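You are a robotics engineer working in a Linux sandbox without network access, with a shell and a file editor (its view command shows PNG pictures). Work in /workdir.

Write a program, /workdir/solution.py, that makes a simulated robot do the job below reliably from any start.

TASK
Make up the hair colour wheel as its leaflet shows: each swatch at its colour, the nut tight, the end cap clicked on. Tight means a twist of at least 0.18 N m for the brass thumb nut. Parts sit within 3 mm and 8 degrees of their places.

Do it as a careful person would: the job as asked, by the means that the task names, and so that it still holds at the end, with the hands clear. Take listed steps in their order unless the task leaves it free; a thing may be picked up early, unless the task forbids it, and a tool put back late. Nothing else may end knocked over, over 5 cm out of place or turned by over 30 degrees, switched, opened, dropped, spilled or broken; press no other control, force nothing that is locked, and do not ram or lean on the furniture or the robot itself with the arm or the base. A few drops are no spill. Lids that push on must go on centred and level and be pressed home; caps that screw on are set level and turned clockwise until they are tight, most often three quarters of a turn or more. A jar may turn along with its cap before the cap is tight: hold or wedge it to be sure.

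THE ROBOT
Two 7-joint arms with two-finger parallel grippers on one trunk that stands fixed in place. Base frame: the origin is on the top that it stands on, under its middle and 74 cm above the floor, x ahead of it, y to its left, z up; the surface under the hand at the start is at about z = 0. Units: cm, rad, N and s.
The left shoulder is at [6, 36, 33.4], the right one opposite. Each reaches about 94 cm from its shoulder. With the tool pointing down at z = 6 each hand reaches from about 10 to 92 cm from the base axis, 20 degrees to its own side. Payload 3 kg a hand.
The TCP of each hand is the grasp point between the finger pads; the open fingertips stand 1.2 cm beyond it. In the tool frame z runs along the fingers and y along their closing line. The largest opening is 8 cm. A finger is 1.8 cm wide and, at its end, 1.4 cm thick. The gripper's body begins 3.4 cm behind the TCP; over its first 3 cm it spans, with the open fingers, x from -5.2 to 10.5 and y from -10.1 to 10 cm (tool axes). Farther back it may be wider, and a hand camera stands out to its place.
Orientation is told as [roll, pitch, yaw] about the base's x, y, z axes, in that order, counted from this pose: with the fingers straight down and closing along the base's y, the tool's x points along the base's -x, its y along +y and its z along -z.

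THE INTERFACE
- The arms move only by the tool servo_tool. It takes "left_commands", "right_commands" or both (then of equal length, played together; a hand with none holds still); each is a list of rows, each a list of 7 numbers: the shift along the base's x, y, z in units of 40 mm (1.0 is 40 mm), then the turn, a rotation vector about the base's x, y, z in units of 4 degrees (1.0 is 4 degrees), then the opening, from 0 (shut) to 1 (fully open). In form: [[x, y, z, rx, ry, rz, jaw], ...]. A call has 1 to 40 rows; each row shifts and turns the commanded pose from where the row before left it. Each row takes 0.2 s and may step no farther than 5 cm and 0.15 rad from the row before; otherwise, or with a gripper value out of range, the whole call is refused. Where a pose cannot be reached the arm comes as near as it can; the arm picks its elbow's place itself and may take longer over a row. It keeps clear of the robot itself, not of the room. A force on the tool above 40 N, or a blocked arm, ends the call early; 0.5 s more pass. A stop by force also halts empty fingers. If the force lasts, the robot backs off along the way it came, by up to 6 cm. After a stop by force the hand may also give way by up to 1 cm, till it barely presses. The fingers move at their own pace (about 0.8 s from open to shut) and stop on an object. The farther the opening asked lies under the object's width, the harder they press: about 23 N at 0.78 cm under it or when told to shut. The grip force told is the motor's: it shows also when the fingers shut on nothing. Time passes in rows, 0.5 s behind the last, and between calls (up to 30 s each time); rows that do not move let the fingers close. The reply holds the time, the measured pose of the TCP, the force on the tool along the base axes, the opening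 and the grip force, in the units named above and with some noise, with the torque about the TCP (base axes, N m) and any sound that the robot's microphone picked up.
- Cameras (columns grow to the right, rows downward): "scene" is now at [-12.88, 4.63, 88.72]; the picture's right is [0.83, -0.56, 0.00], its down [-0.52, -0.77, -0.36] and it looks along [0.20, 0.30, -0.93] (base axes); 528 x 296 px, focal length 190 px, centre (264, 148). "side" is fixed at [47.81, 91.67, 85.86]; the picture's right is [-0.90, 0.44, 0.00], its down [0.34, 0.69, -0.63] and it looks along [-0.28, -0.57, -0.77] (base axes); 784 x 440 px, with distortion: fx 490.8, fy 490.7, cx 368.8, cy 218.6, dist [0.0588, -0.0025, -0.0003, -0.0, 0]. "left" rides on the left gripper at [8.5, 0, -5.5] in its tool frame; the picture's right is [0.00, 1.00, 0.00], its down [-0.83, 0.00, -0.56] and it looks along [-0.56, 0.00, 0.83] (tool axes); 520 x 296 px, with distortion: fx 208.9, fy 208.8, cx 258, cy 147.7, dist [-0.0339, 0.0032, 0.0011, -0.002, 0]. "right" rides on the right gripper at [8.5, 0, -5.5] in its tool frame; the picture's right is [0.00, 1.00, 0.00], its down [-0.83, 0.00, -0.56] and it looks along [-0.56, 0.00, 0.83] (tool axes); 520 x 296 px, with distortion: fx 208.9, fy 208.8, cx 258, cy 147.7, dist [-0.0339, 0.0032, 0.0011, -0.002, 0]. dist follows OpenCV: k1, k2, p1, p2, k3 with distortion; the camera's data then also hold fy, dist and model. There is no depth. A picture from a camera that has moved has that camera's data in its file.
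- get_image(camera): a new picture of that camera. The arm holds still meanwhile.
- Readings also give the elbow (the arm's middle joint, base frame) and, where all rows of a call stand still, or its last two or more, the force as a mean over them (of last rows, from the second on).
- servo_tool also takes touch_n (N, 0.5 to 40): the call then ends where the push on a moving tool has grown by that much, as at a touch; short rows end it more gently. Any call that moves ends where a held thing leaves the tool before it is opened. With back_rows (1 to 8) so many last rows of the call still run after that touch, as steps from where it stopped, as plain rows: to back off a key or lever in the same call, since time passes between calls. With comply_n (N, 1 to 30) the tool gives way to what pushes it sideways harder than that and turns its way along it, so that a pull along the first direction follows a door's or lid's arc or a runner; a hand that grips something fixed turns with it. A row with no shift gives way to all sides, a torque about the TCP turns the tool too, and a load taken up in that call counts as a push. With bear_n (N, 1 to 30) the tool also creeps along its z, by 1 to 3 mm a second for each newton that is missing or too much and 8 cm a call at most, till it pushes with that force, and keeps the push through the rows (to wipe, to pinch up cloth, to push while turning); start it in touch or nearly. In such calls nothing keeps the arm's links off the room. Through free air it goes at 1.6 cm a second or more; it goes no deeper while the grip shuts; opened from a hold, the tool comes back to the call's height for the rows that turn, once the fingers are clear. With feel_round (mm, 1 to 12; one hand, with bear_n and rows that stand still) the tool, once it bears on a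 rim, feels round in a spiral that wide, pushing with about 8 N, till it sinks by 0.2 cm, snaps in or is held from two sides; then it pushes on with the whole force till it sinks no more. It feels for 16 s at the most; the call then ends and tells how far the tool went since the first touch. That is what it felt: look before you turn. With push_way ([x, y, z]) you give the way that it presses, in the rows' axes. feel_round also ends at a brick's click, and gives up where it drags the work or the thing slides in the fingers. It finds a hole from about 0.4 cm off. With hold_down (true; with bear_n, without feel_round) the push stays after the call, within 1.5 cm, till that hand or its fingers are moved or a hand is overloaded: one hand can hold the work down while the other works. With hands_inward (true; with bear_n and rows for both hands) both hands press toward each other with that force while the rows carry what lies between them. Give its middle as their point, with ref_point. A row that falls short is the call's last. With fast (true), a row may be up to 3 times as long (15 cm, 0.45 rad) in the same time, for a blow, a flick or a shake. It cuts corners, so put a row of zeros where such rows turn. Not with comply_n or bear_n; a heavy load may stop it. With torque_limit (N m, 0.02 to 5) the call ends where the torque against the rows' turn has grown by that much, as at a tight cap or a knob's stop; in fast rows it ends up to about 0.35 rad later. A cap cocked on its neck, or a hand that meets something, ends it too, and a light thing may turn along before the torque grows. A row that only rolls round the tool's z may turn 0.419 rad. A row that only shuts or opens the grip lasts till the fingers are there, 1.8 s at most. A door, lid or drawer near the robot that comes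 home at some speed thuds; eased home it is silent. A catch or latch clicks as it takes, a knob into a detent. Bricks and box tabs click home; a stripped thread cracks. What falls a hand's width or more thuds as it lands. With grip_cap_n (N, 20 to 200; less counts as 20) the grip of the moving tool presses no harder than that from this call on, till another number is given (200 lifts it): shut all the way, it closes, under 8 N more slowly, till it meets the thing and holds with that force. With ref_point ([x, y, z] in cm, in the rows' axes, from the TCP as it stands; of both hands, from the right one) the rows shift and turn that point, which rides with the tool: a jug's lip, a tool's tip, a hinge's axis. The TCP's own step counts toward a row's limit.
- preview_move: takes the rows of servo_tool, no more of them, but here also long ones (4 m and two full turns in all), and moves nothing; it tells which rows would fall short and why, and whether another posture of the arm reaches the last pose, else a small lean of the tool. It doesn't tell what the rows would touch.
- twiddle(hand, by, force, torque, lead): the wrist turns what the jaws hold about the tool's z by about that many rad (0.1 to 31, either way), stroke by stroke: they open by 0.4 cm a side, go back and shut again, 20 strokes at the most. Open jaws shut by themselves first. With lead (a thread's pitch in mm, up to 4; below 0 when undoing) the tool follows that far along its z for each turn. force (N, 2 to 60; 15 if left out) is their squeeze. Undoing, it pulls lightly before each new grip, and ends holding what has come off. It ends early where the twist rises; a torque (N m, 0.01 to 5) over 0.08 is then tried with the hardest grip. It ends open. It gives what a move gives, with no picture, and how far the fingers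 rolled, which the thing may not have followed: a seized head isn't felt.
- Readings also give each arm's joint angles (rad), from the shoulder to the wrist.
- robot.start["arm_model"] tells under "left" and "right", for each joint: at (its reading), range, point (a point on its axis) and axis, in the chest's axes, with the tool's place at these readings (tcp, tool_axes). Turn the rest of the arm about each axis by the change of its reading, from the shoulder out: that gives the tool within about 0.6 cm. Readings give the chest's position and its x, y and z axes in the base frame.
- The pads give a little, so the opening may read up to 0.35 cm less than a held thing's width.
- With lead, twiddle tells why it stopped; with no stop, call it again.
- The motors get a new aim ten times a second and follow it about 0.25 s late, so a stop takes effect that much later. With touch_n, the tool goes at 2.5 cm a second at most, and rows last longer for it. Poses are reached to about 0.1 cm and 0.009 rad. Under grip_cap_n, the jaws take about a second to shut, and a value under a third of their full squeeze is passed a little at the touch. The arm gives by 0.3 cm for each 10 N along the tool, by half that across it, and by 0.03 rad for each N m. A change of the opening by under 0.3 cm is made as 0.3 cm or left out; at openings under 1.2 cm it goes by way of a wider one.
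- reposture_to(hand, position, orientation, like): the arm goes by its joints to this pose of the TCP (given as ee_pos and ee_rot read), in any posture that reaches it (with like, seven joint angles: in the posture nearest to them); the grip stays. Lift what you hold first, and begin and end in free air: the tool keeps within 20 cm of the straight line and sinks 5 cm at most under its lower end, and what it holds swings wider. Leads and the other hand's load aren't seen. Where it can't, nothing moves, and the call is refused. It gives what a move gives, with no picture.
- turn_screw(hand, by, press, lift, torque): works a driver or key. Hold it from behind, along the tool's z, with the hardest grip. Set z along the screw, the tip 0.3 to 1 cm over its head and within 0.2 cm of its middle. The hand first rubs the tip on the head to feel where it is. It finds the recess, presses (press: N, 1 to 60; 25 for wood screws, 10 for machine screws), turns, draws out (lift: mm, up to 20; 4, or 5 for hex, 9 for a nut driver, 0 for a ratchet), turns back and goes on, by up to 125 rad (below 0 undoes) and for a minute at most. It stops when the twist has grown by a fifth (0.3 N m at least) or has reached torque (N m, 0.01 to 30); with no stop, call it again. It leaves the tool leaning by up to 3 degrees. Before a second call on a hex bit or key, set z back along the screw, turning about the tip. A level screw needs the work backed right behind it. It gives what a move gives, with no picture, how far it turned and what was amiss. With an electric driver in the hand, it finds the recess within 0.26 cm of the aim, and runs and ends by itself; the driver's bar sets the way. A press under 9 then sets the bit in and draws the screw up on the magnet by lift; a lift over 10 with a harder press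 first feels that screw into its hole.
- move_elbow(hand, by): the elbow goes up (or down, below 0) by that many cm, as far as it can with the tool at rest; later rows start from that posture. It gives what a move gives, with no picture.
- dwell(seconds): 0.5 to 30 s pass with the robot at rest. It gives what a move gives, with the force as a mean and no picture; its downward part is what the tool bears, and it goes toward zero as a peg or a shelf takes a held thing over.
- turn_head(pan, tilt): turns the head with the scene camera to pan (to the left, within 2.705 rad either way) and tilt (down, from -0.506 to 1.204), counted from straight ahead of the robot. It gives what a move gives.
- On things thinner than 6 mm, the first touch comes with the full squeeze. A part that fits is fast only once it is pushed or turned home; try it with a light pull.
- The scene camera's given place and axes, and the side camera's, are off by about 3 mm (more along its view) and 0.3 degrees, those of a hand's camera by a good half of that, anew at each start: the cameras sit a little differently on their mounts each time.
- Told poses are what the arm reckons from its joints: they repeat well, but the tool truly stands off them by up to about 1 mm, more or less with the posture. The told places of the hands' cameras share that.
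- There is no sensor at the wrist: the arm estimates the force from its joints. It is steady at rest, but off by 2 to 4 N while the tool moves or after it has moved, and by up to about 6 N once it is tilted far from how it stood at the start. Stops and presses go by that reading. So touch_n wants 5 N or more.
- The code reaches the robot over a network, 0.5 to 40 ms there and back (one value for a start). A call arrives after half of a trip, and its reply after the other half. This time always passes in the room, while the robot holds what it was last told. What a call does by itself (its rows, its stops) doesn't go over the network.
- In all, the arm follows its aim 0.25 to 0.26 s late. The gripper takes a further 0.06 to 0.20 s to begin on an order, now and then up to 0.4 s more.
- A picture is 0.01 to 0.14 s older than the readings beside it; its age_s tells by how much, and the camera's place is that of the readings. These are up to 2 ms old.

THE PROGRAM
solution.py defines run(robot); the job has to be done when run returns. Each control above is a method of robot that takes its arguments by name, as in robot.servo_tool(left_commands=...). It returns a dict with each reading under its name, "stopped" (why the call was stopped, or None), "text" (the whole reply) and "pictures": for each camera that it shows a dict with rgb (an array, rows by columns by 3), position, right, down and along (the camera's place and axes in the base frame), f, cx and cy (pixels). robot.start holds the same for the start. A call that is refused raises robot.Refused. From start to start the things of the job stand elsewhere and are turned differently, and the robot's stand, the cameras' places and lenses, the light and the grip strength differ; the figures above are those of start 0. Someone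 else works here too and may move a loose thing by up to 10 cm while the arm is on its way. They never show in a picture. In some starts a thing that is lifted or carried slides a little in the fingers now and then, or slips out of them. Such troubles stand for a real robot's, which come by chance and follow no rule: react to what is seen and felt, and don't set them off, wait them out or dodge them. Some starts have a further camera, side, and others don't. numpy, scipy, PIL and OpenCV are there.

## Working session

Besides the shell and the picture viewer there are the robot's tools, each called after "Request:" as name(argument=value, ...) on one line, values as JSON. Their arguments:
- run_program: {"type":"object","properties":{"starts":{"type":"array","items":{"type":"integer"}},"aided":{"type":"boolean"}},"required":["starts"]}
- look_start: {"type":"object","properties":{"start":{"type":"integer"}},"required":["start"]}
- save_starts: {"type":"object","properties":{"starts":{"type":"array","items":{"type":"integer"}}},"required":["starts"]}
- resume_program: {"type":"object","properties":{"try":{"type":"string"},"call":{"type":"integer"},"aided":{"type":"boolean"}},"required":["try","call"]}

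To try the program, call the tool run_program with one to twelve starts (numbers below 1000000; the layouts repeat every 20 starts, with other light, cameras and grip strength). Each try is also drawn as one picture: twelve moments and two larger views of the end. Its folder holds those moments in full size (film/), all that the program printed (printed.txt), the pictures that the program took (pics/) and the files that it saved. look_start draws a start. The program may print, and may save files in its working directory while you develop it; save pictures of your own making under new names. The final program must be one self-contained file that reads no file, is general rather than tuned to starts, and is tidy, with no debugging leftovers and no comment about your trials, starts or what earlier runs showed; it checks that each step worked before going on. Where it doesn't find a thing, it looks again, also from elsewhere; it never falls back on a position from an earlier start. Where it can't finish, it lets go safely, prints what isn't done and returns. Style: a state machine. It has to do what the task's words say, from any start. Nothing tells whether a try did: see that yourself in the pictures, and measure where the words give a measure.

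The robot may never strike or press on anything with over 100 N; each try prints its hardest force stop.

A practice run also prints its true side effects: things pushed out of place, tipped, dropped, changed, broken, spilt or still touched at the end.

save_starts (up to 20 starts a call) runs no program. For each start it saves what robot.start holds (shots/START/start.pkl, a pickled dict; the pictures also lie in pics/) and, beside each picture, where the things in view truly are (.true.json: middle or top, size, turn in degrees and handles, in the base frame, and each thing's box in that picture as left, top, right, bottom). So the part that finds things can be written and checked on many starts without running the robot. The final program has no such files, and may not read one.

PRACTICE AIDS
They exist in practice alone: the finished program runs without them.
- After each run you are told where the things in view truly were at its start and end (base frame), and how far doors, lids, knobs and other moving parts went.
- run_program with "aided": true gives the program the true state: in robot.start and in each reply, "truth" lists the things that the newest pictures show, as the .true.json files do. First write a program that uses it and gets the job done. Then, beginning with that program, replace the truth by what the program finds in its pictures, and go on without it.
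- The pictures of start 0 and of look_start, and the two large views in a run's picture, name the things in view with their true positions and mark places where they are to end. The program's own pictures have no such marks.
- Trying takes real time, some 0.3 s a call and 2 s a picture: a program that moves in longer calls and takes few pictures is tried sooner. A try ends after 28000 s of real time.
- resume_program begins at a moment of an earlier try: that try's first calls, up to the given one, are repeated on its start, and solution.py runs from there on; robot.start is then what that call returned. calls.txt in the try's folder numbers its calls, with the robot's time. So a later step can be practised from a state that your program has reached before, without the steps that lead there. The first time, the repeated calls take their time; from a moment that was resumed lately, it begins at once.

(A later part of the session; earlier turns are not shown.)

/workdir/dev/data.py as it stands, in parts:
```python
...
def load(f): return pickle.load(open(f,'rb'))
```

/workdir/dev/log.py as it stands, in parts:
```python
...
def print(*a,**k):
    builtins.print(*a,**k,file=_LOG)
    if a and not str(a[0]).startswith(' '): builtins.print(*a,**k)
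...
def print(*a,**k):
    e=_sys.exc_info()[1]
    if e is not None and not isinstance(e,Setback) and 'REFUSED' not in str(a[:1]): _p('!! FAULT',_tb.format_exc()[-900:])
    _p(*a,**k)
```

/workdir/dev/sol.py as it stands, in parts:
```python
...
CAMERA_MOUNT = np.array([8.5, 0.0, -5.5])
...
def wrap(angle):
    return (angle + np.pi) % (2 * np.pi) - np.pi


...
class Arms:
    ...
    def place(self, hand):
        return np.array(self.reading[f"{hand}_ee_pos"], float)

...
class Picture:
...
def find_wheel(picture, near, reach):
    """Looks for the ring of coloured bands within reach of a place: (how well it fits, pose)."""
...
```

Request:
run_program(starts=[1300,2301,3302,4303,5304,6305,7306,8307,9308,10309,11310,12311])

```text
start 1300: the program ran to its end; ended at 1061 s after 530 calls; force stops 0; side effects: none; picture: runs/061_start1300/film.png
truly, at the start (base frame, cm): colour wheel base middle [26.5, 29.9, 3.6], turned -94.0 degrees; black hair swatch middle [9.6, 11.5, 0.8], turned -90.0 degrees; brown hair swatch middle [34.2, 48.6, 0.8], turned -131.0 degrees; red hair swatch middle [28.9, 2.8, 0.8], turned -122.0 degrees; orange hair swatch middle [9.4, 50.6, 0.8], turned -151.0 degrees; gold hair swatch middle [16.1, -1.1, 0.8], turned -58.0 degrees; white hair swatch middle [3.9, 60.6, 0.8], turned 54.0 degrees; grey hair swatch middle [19.2, 10.3, 0.8], turned -112.0 degrees; blue hair swatch middle [19.4, 53.3, 0.8], turned 58.0 degrees; green hair swatch middle [33.8, 62.0, 0.8], turned 167.0 degrees; purple hair swatch middle [47.7, 10.9, 0.8], turned 147.0 degrees; spacer sleeve middle [21.9, 46.9, 0.8], turned -6.0 degrees; clamp disc middle [19.0, -11.5, 0.8], turned 94.0 degrees; pink end cap middle [26.8, 63.6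, 0.9], turned 42.0 degrees; wheel leaflet middle [52.7, 39.0, 13.3], turned -90.0 degrees
truly, at the end (base frame, cm): colour wheel base middle [28.4, 27.7, 3.6], turned -94.0 degrees; black hair swatch middle [36.1, 27.3, 2.4], turned -93.0 degrees; brown hair swatch middle [34.4, 22.9, 2.4], turned -130.0 degrees; red hair swatch middle [30.3, 20.3, 2.4], turned -166.0 degrees; orange hair swatch middle [25.5, 20.6, 2.4], turned 158.0 degrees; gold hair swatch middle [21.9, 23.6, 2.4], turned 122.0 degrees; white hair swatch middle [20.7, 28.2, 2.4], turned 86.0 degrees; grey hair swatch middle [22.5, 32.6, 2.4], turned 51.0 degrees; blue hair swatch middle [26.5, 35.2, 2.4], turned 14.0 degrees; green hair swatch middle [31.2, 34.9, 2.4], turned -21.0 degrees; purple hair swatch middle [34.9, 31.8, 2.4], turned -58.0 degrees; spacer sleeve middle [28.4, 27.7, 2.4], turned -107.0 degrees; clamp disc middle [28.4, 27.7, 4.0], turned -126.0 degrees; brass thumb nut middle [28.4, 27.7, 5.5], turned -137.0 degrees; pink end cap middle [28.4, 27.7, 7.1], turned -3.0 degrees; thumb handle middle [16.2, -88.9, 0.8], turned 0.0 degrees
red: it has slid in the fingers
gold: it has slid in the fingers
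green: it does not go into its pocket
Done: the wheel is made up.

start 2301: the program ran to its end; ended at 1196 s after 600 calls; force stops 0; side effects: none; picture: runs/061_start2301/film.png
truly, at the start (base frame, cm): colour wheel base middle [34.9, 37.2, 3.6], turned -88.0 degrees; black hair swatch middle [7.0, 23.0, 0.8], turned -8.0 degrees; brown hair swatch middle [41.9, 56.0, 0.8], turned -31.0 degrees; red hair swatch middle [40.4, 13.7, 0.8], turned 97.0 degrees; orange hair swatch middle [16.1, 44.7, 0.8], turned 138.0 degrees; gold hair swatch middle [10.0, 1.7, 0.8], turned 36.0 degrees; white hair swatch middle [5.1, 64.3, 0.8], turned 13.0 degrees; grey hair swatch middle [20.3, 17.4, 0.8], turned -73.0 degrees; blue hair swatch middle [34.0, 60.5, 0.8], turned -125.0 degrees; green hair swatch middle [19.6, 71.9, 0.8], turned 55.0 degrees; purple hair swatch middle [29.6, 15.7, 0.8], turned 156.0 degrees; spacer sleeve middle [10.4, 66.5, 0.8], turned 152.0 degrees; clamp disc middle [43.4, -7.4, 0.8], turned 146.0 degrees; brass thumb nut middle [19.5, 6.9, 0.7], turned -150.0 degrees; pink end cap middle [39.9, 81.0, 0.9], turned 63.0 degrees; wheel leaflet middle [59.4, 35.5, 13.3], turned -90.0 degrees
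truly, at the end (base frame, cm): colour wheel base middle [34.9, 37.0, 3.6], turned -88.0 degrees; black hair swatch middle [42.6, 37.2, 2.4], turned -88.0 degrees; brown hair swatch middle [41.2, 32.7, 2.4], turned -125.0 degrees; red hair swatch middle [37.4, 29.8, 2.4], turned -160.0 degrees; orange hair swatch middle [32.7, 29.6, 2.4], turned 163.0 degrees; gold hair swatch middle [28.7, 32.3, 2.4], turned 127.0 degrees; white hair swatch middle [27.2, 36.7, 2.4], turned 92.0 degrees; grey hair swatch middle [28.5, 41.4, 2.4], turned 55.0 degrees; blue hair swatch middle [32.2, 44.2, 2.4], turned 20.0 degrees; green hair swatch middle [36.9, 44.4, 2.4], turned -16.0 degrees; purple hair swatch middle [41.0, 41.7, 2.4], turned -52.0 degrees; spacer sleeve middle [34.8, 37.0, 2.4], turned -12.0 degrees; clamp disc middle [34.8, 36.9, 4.0], turned -134.0 degrees; brass thumb nut middle [34.9, 37.0, 5.5], turned -30.0 degrees; pink end cap middle [34.9, 37.0, 7.1], turned 69.0 degrees
sleeve: it is not in the fingers, which stand 0.0 cm apart
cap: the left arm was stopped on its way (stopped (left hand): the held thing left the tool; the commanded pose is now the measured one)
Done: the wheel is made up.

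start 3302: the program ran to its end; ended at 980 s after 464 calls; force stops 0; side effects: none; picture: runs/061_start3302/film.png
truly, at the start (base frame, cm): colour wheel base middle [25.8, 40.8, 3.6], turned -95.0 degrees; black hair swatch middle [19.7, 22.1, 0.8], turned -130.0 degrees; brown hair swatch middle [21.0, 60.4, 0.8], turned 99.0 degrees; red hair swatch middle [30.5, 12.9, 0.8], turned -102.0 degrees; orange hair swatch middle [-3.0, 50.9, 0.8], turned 81.0 degrees; gold hair swatch middle [8.2, 10.7, 0.8], turned -62.0 degrees; white hair swatch middle [7.0, 64.6, 0.8], turned -90.0 degrees; grey hair swatch middle [5.2, 20.8, 0.8], turned -95.0 degrees; blue hair swatch middle [17.4, 65.6, 0.8], turned -96.0 degrees; green hair swatch middle [33.9, 69.1, 0.8], turned -150.0 degrees; purple hair swatch middle [31.6, 20.5, 0.8], turned -38.0 degrees; spacer sleeve middle [28.2, 85.8, 0.8], turned -125.0 degrees; clamp disc middle [35.5, -1.0, 0.8], turned 134.0 degrees; brass thumb nut middle [14.9, 0.2, 0.7], turned -178.0 degrees; pink end cap middle [32.9, 75.7, 0.9], turned -2.0 degrees
truly, at the end (base frame, cm): colour wheel base middle [28.9, 41.6, 3.6], turned -95.0 degrees; black hair swatch middle [36.6, 40.9, 2.4], turned -95.0 degrees; brown hair swatch middle [34.7, 36.6, 2.4], turned -132.0 degrees; red hair swatch middle [30.7, 34.1, 2.4], turned -167.0 degrees; orange hair swatch middle [26.0, 34.5, 2.4], turned 157.0 degrees; gold hair swatch middle [22.4, 37.6, 2.4], turned 121.0 degrees; white hair swatch middle [21.2, 42.2, 2.4], turned 85.0 degrees; grey hair swatch middle [23.1, 46.6, 2.4], turned 49.0 degrees; blue hair swatch middle [27.2, 49.1, 2.4], turned 13.0 degrees; green hair swatch middle [31.9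, 48.7, 2.4], turned -23.0 degrees; purple hair swatch middle [35.5, 45.6, 2.4], turned -59.0 degrees; spacer sleeve middle [28.9, 41.6, 2.4], turned 136.0 degrees; clamp disc middle [28.9, 41.6, 4.0], turned -66.0 degrees; brass thumb nut middle [28.9, 41.6, 5.5], turned -134.0 degrees; pink end cap middle [28.9, 41.6, 7.1], turned -121.0 degrees; thumb handle middle [16.2, -78.9, 0.8], turned 0.0 degrees
Done: the wheel is made up.

start 4303: the program ran to its end; ended at 869 s after 448 calls; force stops 0; side effects: none; picture: runs/061_start4303/film.png
truly, at the start (base frame, cm): colour wheel base middle [27.4, -4.8, 3.6], turned -93.0 degrees; black hair swatch middle [14.5, -21.8, 0.8], turned -92.0 degrees; brown hair swatch middle [33.9, 15.9, 0.8], turned -170.0 degrees; red hair swatch middle [29.8, -31.3, 0.8], turned -75.0 degrees; orange hair swatch middle [8.1, 8.5, 0.8], turned -58.0 degrees; gold hair swatch middle [22.3, -39.1, 0.8], turned 124.0 degrees; white hair swatch middle [22.0, 26.2, 0.8], turned -70.0 degrees; grey hair swatch middle [26.1, -24.3, 0.8], turned -101.0 degrees; blue hair swatch middle [22.7, 13.3, 0.8], turned -95.0 degrees; green hair swatch middle [43.8, 17.5, 0.8], turned -43.0 degrees; purple hair swatch middle [35.6, -25.1, 0.8], turned -105.0 degrees; spacer sleeve middle [46.2, 9.3, 0.8], turned 65.0 degrees; clamp disc middle [36.7, -49.3, 0.8], turned 26.0 degrees; brass thumb nut middle [17.2, -47.6, 0.7], turned -154.0 degrees; pink end cap middle [31.2, 31.8, 0.9], turned -102.0 degrees; wheel leaflet middle [54.5, -16.6, 13.3], turned -94.0 degrees
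truly, at the end (base frame, cm): colour wheel base middle [27.3, -4.7, 3.6], turned -93.0 degrees; black hair swatch middle [35.0, -5.2, 2.4], turned -94.0 degrees; brown hair swatch middle [33.3, -9.6, 2.4], turned -129.0 degrees; red hair swatch middle [29.3, -12.2, 2.4], turned -165.0 degrees; orange hair swatch middle [24.6, -11.9, 2.4], turned 159.0 degrees; gold hair swatch middle [20.8, -8.9, 2.4], turned 122.0 degrees; white hair swatch middle [19.6, -4.3, 2.4], turned 87.0 degrees; grey hair swatch middle [21.3, 0.1, 2.4], turned 51.0 degrees; blue hair swatch middle [25.3, 2.7, 2.4], turned 15.0 degrees; green hair swatch middle [30.0, 2.5, 2.4], turned -21.0 degrees; purple hair swatch middle [33.8, -0.6, 2.4], turned -57.0 degrees; spacer sleeve middle [27.3, -4.7, 2.4], turned 108.0 degrees; clamp disc middle [27.3, -4.8, 4.0], turned 126.0 degrees; brass thumb nut middle [27.3, -4.7, 5.5], turned -12.0 degrees; pink end cap middle [27.3, -4.7, 7.1], turned -42.0 degrees
gold: it has slid in the fingers
Done: the wheel is made up.

start 5304: the program ran to its end; ended at 931 s after 434 calls; force stops 0; side effects: none; picture: runs/061_start5304/film.png
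truly, at the start (base frame, cm): colour wheel base middle [32.0, 32.8, 3.6], turned -88.0 degrees; black hair swatch middle [1.0, 15.2, 0.8], turned 59.0 degrees; brown hair swatch middle [25.3, 50.2, 0.8], turned -81.0 degrees; red hair swatch middle [43.4, 9.5, 0.8], turned -89.0 degrees; orange hair swatch middle [14.0, 45.3, 0.8], turned 14.0 degrees; gold hair swatch middle [13.4, -6.3, 0.8], turned -155.0 degrees; white hair swatch middle [29.5, 70.7, 0.8], turned -98.0 degrees; grey hair swatch middle [23.2, 11.4, 0.8], turned -83.0 degrees; blue hair swatch middle [22.8, 61.0, 0.8], turned 103.0 degrees; green hair swatch middle [41.1, 54.1, 0.8], turned -35.0 degrees; purple hair swatch middle [23.4, 16.6, 0.8], turned -90.0 degrees; spacer sleeve middle [17.2, 81.9, 0.8], turned -118.0 degrees; clamp disc middle [29.7, -5.2, 0.8], turned -156.0 degrees; brass thumb nut middle [12.3, 2.1, 0.7], turned -2.0 degrees; pink end cap middle [45.0, 70.1, 0.9], turned 177.0 degrees; wheel leaflet middle [58.7, 33.7, 13.3], turned -91.0 degrees
truly, at the end (base frame, cm): colour wheel base middle [31.9, 32.7, 3.6], turned -88.0 degrees; black hair swatch middle [39.6, 33.0, 2.4], turned -88.0 degrees; brown hair swatch middle [38.3, 28.4, 2.4], turned -124.0 degrees; red hair swatch middle [34.6, 25.5, 2.4], turned -160.0 degrees; orange hair swatch middle [29.8, 25.3, 2.4], turned 164.0 degrees; gold hair swatch middle [25.9, 28.0, 2.4], turned 128.0 degrees; white hair swatch middle [24.2, 32.4, 2.4], turned 92.0 degrees; grey hair swatch middle [25.6, 37.0, 2.4], turned 56.0 degrees; blue hair swatch middle [29.3, 39.9, 2.4], turned 20.0 degrees; green hair swatch middle [34.1, 40.1, 2.4], turned -17.0 degrees; purple hair swatch middle [38.0, 37.4, 2.4],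 turned -52.0 degrees; clamp disc middle [31.9, 32.8, 4.0], turned 163.0 degrees; brass thumb nut middle [31.9, 32.7, 5.5], turned -36.0 degrees; pink end cap middle [31.9, 32.7, 7.1], turned 137.0 degrees
Done: the wheel is made up.

start 6305: the program ran to its end; ended at 482 s after 237 calls; force stops 0; side effects: none; picture: runs/061_start6305/film.png
truly, at the start (base frame, cm): colour wheel base middle [28.5, 34.0, 3.6], turned -94.0 degrees; black hair swatch middle [19.6, 8.0, 0.8], turned -97.0 degrees; brown hair swatch middle [34.2, 54.8, 0.8], turned -167.0 degrees; red hair swatch middle [44.3, 14.6, 0.8], turned 68.0 degrees; orange hair swatch middle [21.0, 53.2, 0.8], turned -87.0 degrees; gold hair swatch middle [30.1, 7.3, 0.8], turned 111.0 degrees; white hair swatch middle [15.9, 69.5, 0.8], turned -34.0 degrees; grey hair swatch middle [17.3, 16.3, 0.8], turned 106.0 degrees; blue hair swatch middle [27.3, 62.2, 0.8], turned -166.0 degrees; green hair swatch middle [39.0, 63.2, 0.8], turned -98.0 degrees; purple hair swatch middle [29.6, 15.1, 0.8], turned -83.0 degrees; spacer sleeve middle [4.2, 48.0, 0.8], turned 48.0 degrees; clamp disc middle [43.3, -9.7, 0.8], turned -154.0 degrees; brass thumb nut middle [25.3, -6.7, 0.7], turned -41.0 degrees; pink end cap middle [38.6, 76.5, 0.9], turned 29.0 degrees; wheel leaflet middle [58.3, 41.1, 13.3], turned -91.0 degrees
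truly, at the end (base frame, cm): colour wheel base middle [28.5, 34.0, 3.6], turned -94.0 degrees; black hair swatch middle [19.6, 8.0, 0.8], turned -97.0 degrees; brown hair swatch middle [34.2, 54.8, 0.8], turned -167.0 degrees; red hair swatch middle [44.3, 14.6, 0.8], turned 68.0 degrees; orange hair swatch middle [21.0, 53.2, 0.8], turned -87.0 degrees; gold hair swatch middle [30.1, 7.3, 0.8], turned 111.0 degrees; white hair swatch middle [15.9, 69.5, 0.8], turned -34.0 degrees; grey hair swatch middle [17.3, 16.3, 0.8], turned 106.0 degrees; blue hair swatch middle [27.3, 62.2, 0.8], turned -166.0 degrees; green hair swatch middle [39.0, 63.2, 0.8], turned -98.0 degrees; purple hair swatch middle [29.6, 15.1, 0.8], turned -83.0 degrees; spacer sleeve middle [3.5, 38.8, 0.8], turned 65.0 degrees; clamp disc middle [43.3, -9.7, 0.8], turned -154.0 degrees; brass thumb nut middle [25.3, -6.7, 0.7], turned -41.0 degrees; pink end cap middle [38.6, 76.5, 0.9], turned 29.0 degrees
sleeve: it is not in the fingers, which stand 0.0 cm apart
sleeve: it is not where it seemed to be
sleeve: neither arm reaches it
sleeve: it is not where it seemed to be
sleeve: it is not where it seemed to be
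Not done: sleeve, black, brown, red, orange, gold, white, grey, blue, green, purple, disc, nut, cap

start 7306: the program ran to its end; ended at 912 s after 476 calls; force stops 0; side effects: none; picture: runs/061_start7306/film.png
truly, at the start (base frame, cm): colour wheel base middle [23.3, 18.2, 3.6], turned -89.0 degrees; black hair swatch middle [21.8, -0.1, 0.8], turned -112.0 degrees; brown hair swatch middle [33.1, 38.0, 0.8], turned -18.0 degrees; red hair swatch middle [45.3, -8.7, 0.8], turned -114.0 degrees; orange hair swatch middle [17.5, 38.4, 0.8], turned 6.0 degrees; gold hair swatch middle [27.8, -16.4, 0.8], turned 27.0 degrees; white hair swatch middle [22.6, 50.5, 0.8], turned -107.0 degrees; grey hair swatch middle [13.1, -1.1, 0.8], turned 125.0 degrees; blue hair swatch middle [23.2, 39.4, 0.8], turned -155.0 degrees; green hair swatch middle [36.1, 49.4, 0.8], turned 113.0 degrees; purple hair swatch middle [33.5, 0.5, 0.8], turned -113.0 degrees; spacer sleeve middle [14.2, 45.9, 0.8], turned -32.0 degrees; clamp disc middle [47.0, -20.4, 0.8], turned -24.0 degrees; brass thumb nut middle [8.0, -21.2, 0.7], turned 138.0 degrees; pink end cap middle [43.9, 51.0, 0.9], turned 164.0 degrees; wheel leaflet middle [52.2, 17.5, 13.3], turned -85.0 degrees
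truly, at the end (base frame, cm): colour wheel base middle [23.3, 18.2, 3.6], turned -89.0 degrees; black hair swatch middle [30.9, 18.4, 2.4], turned -89.0 degrees; brown hair swatch middle [29.6, 13.9, 2.4], turned -125.0 degrees; red hair swatch middle [25.8, 11.0, 2.4], turned -161.0 degrees; orange hair swatch middle [21.0, 10.9, 2.4], turned 163.0 degrees; gold hair swatch middle [17.1, 13.6, 2.4], turned 126.0 degrees; white hair swatch middle [15.6, 18.1, 2.4], turned 91.0 degrees; grey hair swatch middle [16.9, 22.7, 2.4], turned 55.0 degrees; blue hair swatch middle [20.7, 25.5, 2.4], turned 19.0 degrees; green hair swatch middle [25.6, 25.6, 2.4], turned -17.0 degrees; purple hair swatch middle [29.4, 22.9, 2.4], turned -53.0 degrees; spacer sleeve middle [23.3, 18.2, 2.4], turned -172.0 degrees; clamp disc middle [23.2, 18.3, 4.0], turned 75.0 degrees; brass thumb nut middle [23.3, 18.2, 5.5], turned -144.0 degrees; pink end cap middle [23.3, 18.2, 7.1], turned -97.0 degrees
orange: it has moved
nut: it has moved
Done: the wheel is made up.

start 8307: the program ran to its end; ended at 930 s after 469 calls; force stops 0; side effects: none; picture: runs/061_start8307/film.png
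truly, at the start (base frame, cm): colour wheel base middle [31.0, 25.5, 3.6], turned -90.0 degrees; black hair swatch middle [25.4, 3.4, 0.8], turned -100.0 degrees; brown hair swatch middle [36.5, 46.1, 0.8], turned 169.0 degrees; red hair swatch middle [33.7, 0.5, 0.8], turned -160.0 degrees; orange hair swatch middle [22.2, 43.9, 0.8], turned 75.0 degrees; gold hair swatch middle [17.6, -7.1, 0.8], turned -169.0 degrees; white hair swatch middle [20.5, 63.9, 0.8], turned -125.0 degrees; grey hair swatch middle [6.1, 13.6, 0.8], turned 78.0 degrees; blue hair swatch middle [24.4, 55.9, 0.8], turned -45.0 degrees; green hair swatch middle [35.6, 58.1, 0.8], turned 70.0 degrees; purple hair swatch middle [34.3, 8.6, 0.8], turned 104.0 degrees; spacer sleeve middle [49.6, 53.8, 0.8], turned 96.0 degrees; clamp disc middle [6.3, -20.0, 0.8], turned -116.0 degrees; pink end cap middle [13.7, 67.4, 0.9], turned 129.0 degrees; wheel leaflet middle [57.5, 21.1, 13.3], turned -84.0 degrees
truly, at the end (base frame, cm): colour wheel base middle [30.9, 25.5, 3.6], turned -90.0 degrees; black hair swatch middle [38.7, 25.5, 2.4], turned -89.0 degrees; brown hair swatch middle [37.2, 21.0, 2.4], turned -126.0 degrees; red hair swatch middle [33.4, 18.2, 2.4], turned -162.0 degrees; orange hair swatch middle [28.6, 18.1, 2.4], turned 163.0 degrees; gold hair swatch middle [24.8, 20.9, 2.4], turned 126.0 degrees; white hair swatch middle [23.2, 25.4, 2.4], turned 90.0 degrees; grey hair swatch middle [24.6, 29.9, 2.4], turned 54.0 degrees; blue hair swatch middle [28.5, 32.7, 2.4], turned 19.0 degrees; green hair swatch middle [33.3, 32.8, 2.4], turned -18.0 degrees; purple hair swatch middle [37.2, 30.0, 2.4], turned -54.0 degrees; spacer sleeve middle [31.0, 25.5, 2.4], turned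 -4.0 degrees; clamp disc middle [30.9, 25.5, 4.0], turned 64.0 degrees; brass thumb nut middle [30.9, 25.5, 5.5], turned -106.0 degrees; pink end cap middle [30.9, 25.5, 7.1], turned 90.0 degrees
grey: it does not go into its pocket
Done: the wheel is made up.

start 9308: the program ran to its end; ended at 941 s after 478 calls; force stops 0; side effects: none; picture: runs/061_start9308/film.png
truly, at the start (base frame, cm): colour wheel base middle [27.0, -7.5, 3.6], turned -89.0 degrees; black hair swatch middle [21.2, -24.8, 0.8], turned -97.0 degrees; brown hair swatch middle [39.7, 9.3, 0.8], turned 74.0 degrees; red hair swatch middle [42.5, -27.9, 0.8], turned -108.0 degrees; orange hair swatch middle [26.0, 9.1, 0.8], turned 97.0 degrees; gold hair swatch middle [23.9, -37.5, 0.8], turned -125.0 degrees; white hair swatch middle [31.1, 29.9, 0.8], turned -34.0 degrees; grey hair swatch middle [2.4, -14.0, 0.8], turned 47.0 degrees; blue hair swatch middle [17.0, 18.3, 0.8], turned -118.0 degrees; green hair swatch middle [46.6, 19.4, 0.8], turned 139.0 degrees; purple hair swatch middle [32.1, -30.6, 0.8], turned 141.0 degrees; spacer sleeve middle [31.7, 16.3, 0.8], turned -106.0 degrees; clamp disc middle [51.9, -41.4, 0.8], turned -118.0 degrees; brass thumb nut middle [31.1, -40.9, 0.7], turned -157.0 degrees; pink end cap middle [21.2, 32.4, 0.9], turned 60.0 degrees; wheel leaflet middle [59.5, -8.7, 13.3], turned -90.0 degrees
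truly, at the end (base frame, cm): colour wheel base middle [26.7, -7.7, 3.6], turned -89.0 degrees; black hair swatch middle [34.4, -7.6, 2.4], turned -89.0 degrees; brown hair swatch middle [33.0, -12.1, 2.4], turned -125.0 degrees; red hair swatch middle [29.2, -15.0, 2.4], turned -162.0 degrees; orange hair swatch middle [24.5, -15.1, 2.4], turned 164.0 degrees; gold hair swatch middle [20.6, -12.4, 2.4], turned 127.0 degrees; white hair swatch middle [19.1, -7.8, 2.4], turned 90.0 degrees; grey hair swatch middle [20.5, -3.3, 2.4], turned 54.0 degrees; blue hair swatch middle [24.2, -0.4, 2.4], turned 19.0 degrees; green hair swatch middle [29.0, -0.3, 2.4], turned -17.0 degrees; purple hair swatch middle [32.9, -3.1, 2.4], turned -53.0 degrees; spacer sleeve middle [26.7, -7.7, 2.4], turned 116.0 degrees; clamp disc middle [26.7, -7.6, 4.0], turned -78.0 degrees; brass thumb nut middle [26.7, -7.7, 5.5], turned 45.0 degrees; pink end cap middle [26.7, -7.7, 7.1], turned -40.0 degrees
black: it has moved
brown: it is not in the fingers, which stand 0.0 cm apart
brown: it has slid in the fingers
cap: it has moved
Done: the wheel is made up.

start 10309: the program ran to its end; ended at 934 s after 480 calls; force stops 1, the hardest at 40 N; side effects: none; picture: runs/061_start10309/film.png
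truly, at the start (base frame, cm): colour wheel base middle [31.0, -14.5, 3.6], turned -90.0 degrees; black hair swatch middle [25.1, -34.9, 0.8], turned -76.0 degrees; brown hair swatch middle [41.4, 7.3, 0.8], turned 116.0 degrees; red hair swatch middle [36.5, -41.4, 0.8], turned -104.0 degrees; orange hair swatch middle [5.6, -11.0, 0.8], turned -19.0 degrees; gold hair swatch middle [18.9, -42.9, 0.8], turned -47.0 degrees; white hair swatch middle [18.3, 12.2, 0.8], turned -170.0 degrees; grey hair swatch middle [10.2, -21.5, 0.8], turned 70.0 degrees; blue hair swatch middle [25.5, 6.4, 0.8], turned -49.0 degrees; green hair swatch middle [42.9, 14.7, 0.8], turned -115.0 degrees; purple hair swatch middle [42.0, -32.4, 0.8], turned 13.0 degrees; spacer sleeve middle [18.3, 28.0, 0.8], turned 98.0 degrees; clamp disc middle [45.2, -56.4, 0.8], turned -44.0 degrees; brass thumb nut middle [12.4, -54.8, 0.7], turned -44.0 degrees; pink end cap middle [26.3, 13.3, 0.9], turned 180.0 degrees; wheel leaflet middle [59.3, -5.5, 13.3], turned -91.0 degrees
truly, at the end (base frame, cm): colour wheel base middle [31.1, -14.4, 3.6], turned -90.0 degrees; black hair swatch middle [38.8, -14.5, 2.4], turned -90.0 degrees; brown hair swatch middle [37.3, -18.9, 2.4], turned -126.0 degrees; red hair swatch middle [33.4, -21.8, 2.4], turned -162.0 degrees; orange hair swatch middle [28.6, -21.7, 2.4], turned 161.0 degrees; gold hair swatch middle [24.8, -18.9, 2.4], turned 126.0 degrees; white hair swatch middle [23.4, -14.4, 2.4], turned 90.0 degrees; grey hair swatch middle [24.8, -9.9, 2.4], turned 54.0 degrees; blue hair swatch middle [28.8, -7.1, 2.4], turned 18.0 degrees; green hair swatch middle [33.5, -7.1, 2.4], turned -19.0 degrees; purple hair swatch middle [37.3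, -10.0, 2.4], turned -54.0 degrees; clamp disc middle [31.1, -14.5, 4.0], turned -64.0 degrees; brass thumb nut middle [31.1, -14.4, 5.5], turned -171.0 degrees; pink end cap middle [31.1, -14.4, 7.1], turned 100.0 degrees
grey: it has slid in the fingers
Done: the wheel is made up.

start 11310: the program ran to its end; ended at 901 s after 454 calls; force stops 0; side effects: none; picture: runs/061_start11310/film.png
truly, at the start (base frame, cm): colour wheel base middle [31.0, -4.5, 3.6], turned -90.0 degrees; black hair swatch middle [14.1, -20.9, 0.8], turned -102.0 degrees; brown hair swatch middle [35.8, 18.1, 0.8], turned 148.0 degrees; red hair swatch middle [51.0, -31.2, 0.8], turned -139.0 degrees; orange hair swatch middle [22.6, 14.9, 0.8], turned -98.0 degrees; gold hair swatch middle [22.8, -34.1, 0.8], turned -103.0 degrees; white hair swatch middle [18.6, 26.7, 0.8], turned -5.0 degrees; grey hair swatch middle [23.1, -26.4, 0.8], turned 163.0 degrees; blue hair swatch middle [26.5, 21.2, 0.8], turned -94.0 degrees; green hair swatch middle [46.6, 22.8, 0.8], turned -111.0 degrees; purple hair swatch middle [36.2, -22.5, 0.8], turned -175.0 degrees; spacer sleeve middle [4.0, 18.0, 0.8], turned -152.0 degrees; clamp disc middle [32.5, -43.9, 0.8], turned -101.0 degrees; brass thumb nut middle [17.8, -48.7, 0.7], turned -161.0 degrees; pink end cap middle [31.1, 31.9, 0.9], turned -165.0 degrees; wheel leaflet middle [55.5, -3.5, 13.3], turned -89.0 degrees
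truly, at the end (base frame, cm): colour wheel base middle [30.8, -4.3, 3.6], turned -90.0 degrees; black hair swatch middle [38.5, -4.3, 2.4], turned -89.0 degrees; brown hair swatch middle [37.0, -8.8, 2.4], turned -126.0 degrees; red hair swatch middle [33.2, -11.6, 2.4], turned -162.0 degrees; orange hair swatch middle [28.4, -11.6, 2.4], turned 162.0 degrees; gold hair swatch middle [24.6, -8.8, 2.4], turned 126.0 degrees; white hair swatch middle [23.1, -4.3, 2.4], turned 90.0 degrees; grey hair swatch middle [24.6, 0.2, 2.4], turned 54.0 degrees; blue hair swatch middle [28.4, 3.1, 2.4], turned 17.0 degrees; green hair swatch middle [33.1, 3.0, 2.4], turned -18.0 degrees; purple hair swatch middle [37.0, 0.2, 2.4], turned -54.0 degrees; spacer sleeve middle [30.8, -4.4, 2.4], turned -125.0 degrees; clamp disc middle [30.7, -4.3, 4.0], turned 79.0 degrees; brass thumb nut middle [30.8, -4.3, 5.5], turned 2.0 degrees; pink end cap middle [30.8, -4.3, 7.1], turned -85.0 degrees
Done: the wheel is made up.

start 12311: the program ran to its end; ended at 1029 s after 521 calls; force stops 1, the hardest at 40 N; side effects: none; picture: runs/061_start12311/film.png
truly, at the start (base frame, cm): colour wheel base middle [31.0, 35.5, 3.6], turned -90.0 degrees; black hair swatch middle [27.4, 6.2, 0.8], turned 163.0 degrees; brown hair swatch middle [38.6, 54.3, 0.8], turned 112.0 degrees; red hair swatch middle [37.6, 9.1, 0.8], turned -75.0 degrees; orange hair swatch middle [13.4, 47.9, 0.8], turned -20.0 degrees; gold hair swatch middle [15.4, 8.8, 0.8], turned 86.0 degrees; white hair swatch middle [14.0, 57.2, 0.8], turned -64.0 degrees; grey hair swatch middle [15.8, 17.1, 0.8], turned -115.0 degrees; blue hair swatch middle [22.0, 64.3, 0.8], turned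 -100.0 degrees; green hair swatch middle [28.0, 52.5, 0.8], turned -76.0 degrees; purple hair swatch middle [33.9, 17.8, 0.8], turned 8.0 degrees; spacer sleeve middle [32.2, 69.7, 0.8], turned 88.0 degrees; clamp disc middle [43.6, -7.8, 0.8], turned -130.0 degrees; brass thumb nut middle [16.0, -7.1, 0.7], turned 132.0 degrees; pink end cap middle [14.6, 77.8, 0.9], turned -4.0 degrees; wheel leaflet middle [57.8, 33.5, 13.3], turned -90.0 degrees
truly, at the end (base frame, cm): colour wheel base middle [36.8, 42.9, 3.6], turned -125.0 degrees; black hair swatch middle [43.1, 38.5, 2.4], turned -125.0 degrees; brown hair swatch middle [39.3, 35.6, 2.4], turned -162.0 degrees; red hair swatch middle [34.6, 35.6, 2.4], turned 162.0 degrees; orange hair swatch middle [30.7, 38.2, 2.4], turned 129.0 degrees; gold hair swatch middle [29.1, 42.8, 2.4], turned 91.0 degrees; white hair swatch middle [30.4, 47.4, 2.4], turned 56.0 degrees; grey hair swatch middle [34.3, 50.2, 2.4], turned 19.0 degrees; blue hair swatch middle [39.1, 50.3, 2.4], turned -17.0 degrees; green hair swatch middle [43.0, 47.6, 2.4], turned -54.0 degrees; purple hair swatch middle [44.6, 43.2, 2.4], turned -88.0 degrees; spacer sleeve middle [36.8, 43.0, 2.4], turned 93.0 degrees; clamp disc middle [36.8, 43.0, 4.0], turned -63.0 degrees; brass thumb nut middle [36.8, 42.9, 5.5], turned -112.0 degrees; pink end cap middle [36.8, 42.9, 7.1], turned -24.0 degrees
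purple: there is no clear way for the right arm
nut: it is not in the fingers, which stand 0.0 cm apart
nut: the fingers lost their hold on it
Done: the wheel is made up.
```

```bash
cd /workdir/runs/061_start6305; ls | head; sed -n 28,52p calls.txt | tr '\n' ';'; echo; ls pics | sed -n 1,16p | tr '\n' ' '; ls film; cd ../061_start12311; echo; grep -n twiddle calls.txt | tr '\n' ';'; ls pics | grep png | tail -22 | tr '\n' ' '
```

```text
calls.txt
film
film.png
pics
printed.txt
solution.py
28 62.1 s reposture_to;29 63.3 s servo_tool;30 65.9 s reposture_to;31 68.6 s reposture_to;32 68.6 s get_image;33 68.7 s preview_move;34 70.5 s servo_tool;35 72.4 s servo_tool;36 73.9 s servo_tool;37 74.8 s servo_tool;38 74.9 s preview_move;39 76.0 s servo_tool;40 77.8 s reposture_to;41 79.9 s reposture_to;42 82.0 s reposture_to;43 84.7 s reposture_to;44 86.6 s reposture_to;45 90.0 s reposture_to;46 90.0 s get_image;47 92.6 s reposture_to;48 95.8 s reposture_to;49 98.4 s reposture_to;50 100.2 s reposture_to;51 101.6 s servo_tool;52 101.6 s get_image;
000_left.json 000_left.png 000_right.json 000_right.png 000_scene.json 000_scene.png 000_side.json 000_side.png 010_left.json 010_left.png 012_left.json 012_left.png 016_left.json 016_left.png 020_left.json 020_left.png 00_0s.png
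01_23s.png
02_56s.png
03_74s.png
04_98s.png
05_130s.png
06_169s.png
07_214s.png
08_272s.png
09_320s.png
10_403s.png
11_482s.png

474:474 863.8 s twiddle;476:476 915.5 s twiddle;478:478 946.1 s twiddle;489:489 993.2 s twiddle;438_left.png 448_left.png 458_left.png 463_left.png 471_left.png 479_left.png 482_left.png 485_left.png 487_left.png 491_left.png 503_left.png 506_left.png 508_left.png 512_left.png 515_left.png 518_left.png 522_left.png 530_left.png 546_left.png 558_left.png 561_left.png 568_left.png 
```

View /workdir/runs/061_start12311/film.png

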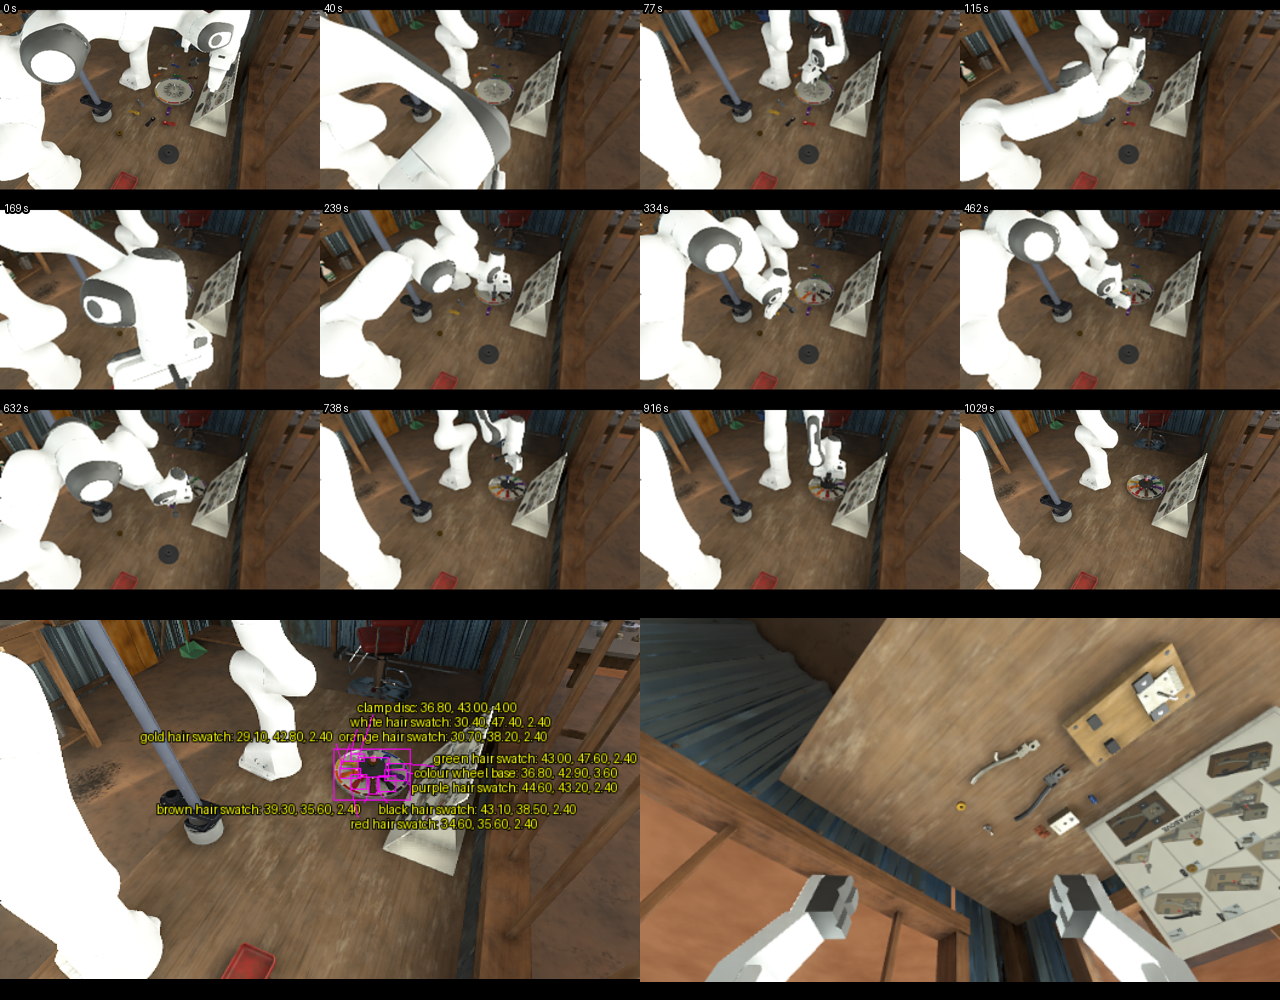

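```bash
cd /workdir/dev; cat ../src/[0-9]*.py > sol.py; cat > t10.py <<'E'
from sol import *
import json,glob,sys
np.set_printoptions(precision=1,suppress=True)
def P(f):
    d=json.load(open(f[:-3]+'json'));d['rgb']=cv2.imread(f)[...,::-1].copy()
    fr=np.array([d['right'],d['down'],d['along']]);m=np.array([[0,1,0],[-.83,0,-.56],[-.56,0,.83]]);ax=fr.T@m
    return Picture(d,np.array(d['position'])-ax@CAMERA_MOUNT,ax,8),d
if __name__=='__main__':
  for f in sorted(glob.glob('/workdir/runs/061_start12311/pics/*_[lr]*.png')):
    n=int(f.split('/')[-1][:3])
    if 250<n<480:
        p,d=P(f)
        if np.linalg.norm(p.origin[:2]-(33,38))<16:
            fit,w=find_wheel(p,np.array([33,38]),12)
            if fit>.3: print(n,f[-9:-4][-1],w.place[:2],round(np.degrees(wrap(w.yaw))),end=' | ')
E
timeout 500 python t10.py; echo; ls ../runs/061_start6305/pics | grep png | tr '\n' ' '
```

```text
284 t [30.9 35.5] 0 | 299 t [30.6 35.3] 0 | 329 t [30.8 35.8] 0 | 340 t [30.6 35.3] 0 | 356 t [31.  35.6] 0 | 371 t [30.6 35.3] 0 | 387 t [31.1 35.5] 0 | 402 t [30.6 35.3] 0 | 413 t [38.3 42.4] -1 | 448 t [38.3 42.6] -2 | 458 t [38.3 42.6] -2 | 479 t [38.2 42.6] -2 | 
000_left.png 000_right.png 000_scene.png 000_side.png 010_left.png 012_left.png 016_left.png 020_left.png 028_right.png 032_right.png 042_left.png 059_right.png 067_left.png 069_left.png 073_left.png 076_left.png 080_left.png 082_left.png 086_left.png 089_left.png 093_left.png 096_left.png 099_left.png 101_left.png 103_left.png 106_left.png 109_left.png 113_left.png 117_left.png 128_right.png 130_right.png 136_left.png 139_left.png 146_right.png 151_right.png 154_right.png 160_right.png 162_right.png 169_left.png 172_left.png 175_left.png 178_left.png 180_left.png 183_left.png 187_left.png 190_left.png 193_left.png 195_left.png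 198_left.png 200_left.png 202_left.png 206_left.png 210_left.png 213_left.png 222_right.png 224_right.png 230_left.png 233_left.png 235_left.png 239_left.png 241_left.png 244_left.png 247_left.png 250_left.png 254_left.png 256_left.png 258_left.png 260_left.png 262_left.png 266_left.png 269_left.png 272_left.png 
```

```bash
cd /workdir/dev; python - <<'E'
import cv2,numpy as np
a='/workdir/runs/061_start12311/pics/';b='/workdir/runs/061_start6305/pics/'
I=[cv2.imread(f) for f in (a+'479_left.png',a+'530_left.png',b+'042_left.png',b+'067_left.png',b+'073_left.png',b+'076_left.png')]
cv2.imwrite('../a.png',np.vstack([np.hstack(I[i:i+2]) for i in (0,2,4)]))
E
```

```text
(no output)
```

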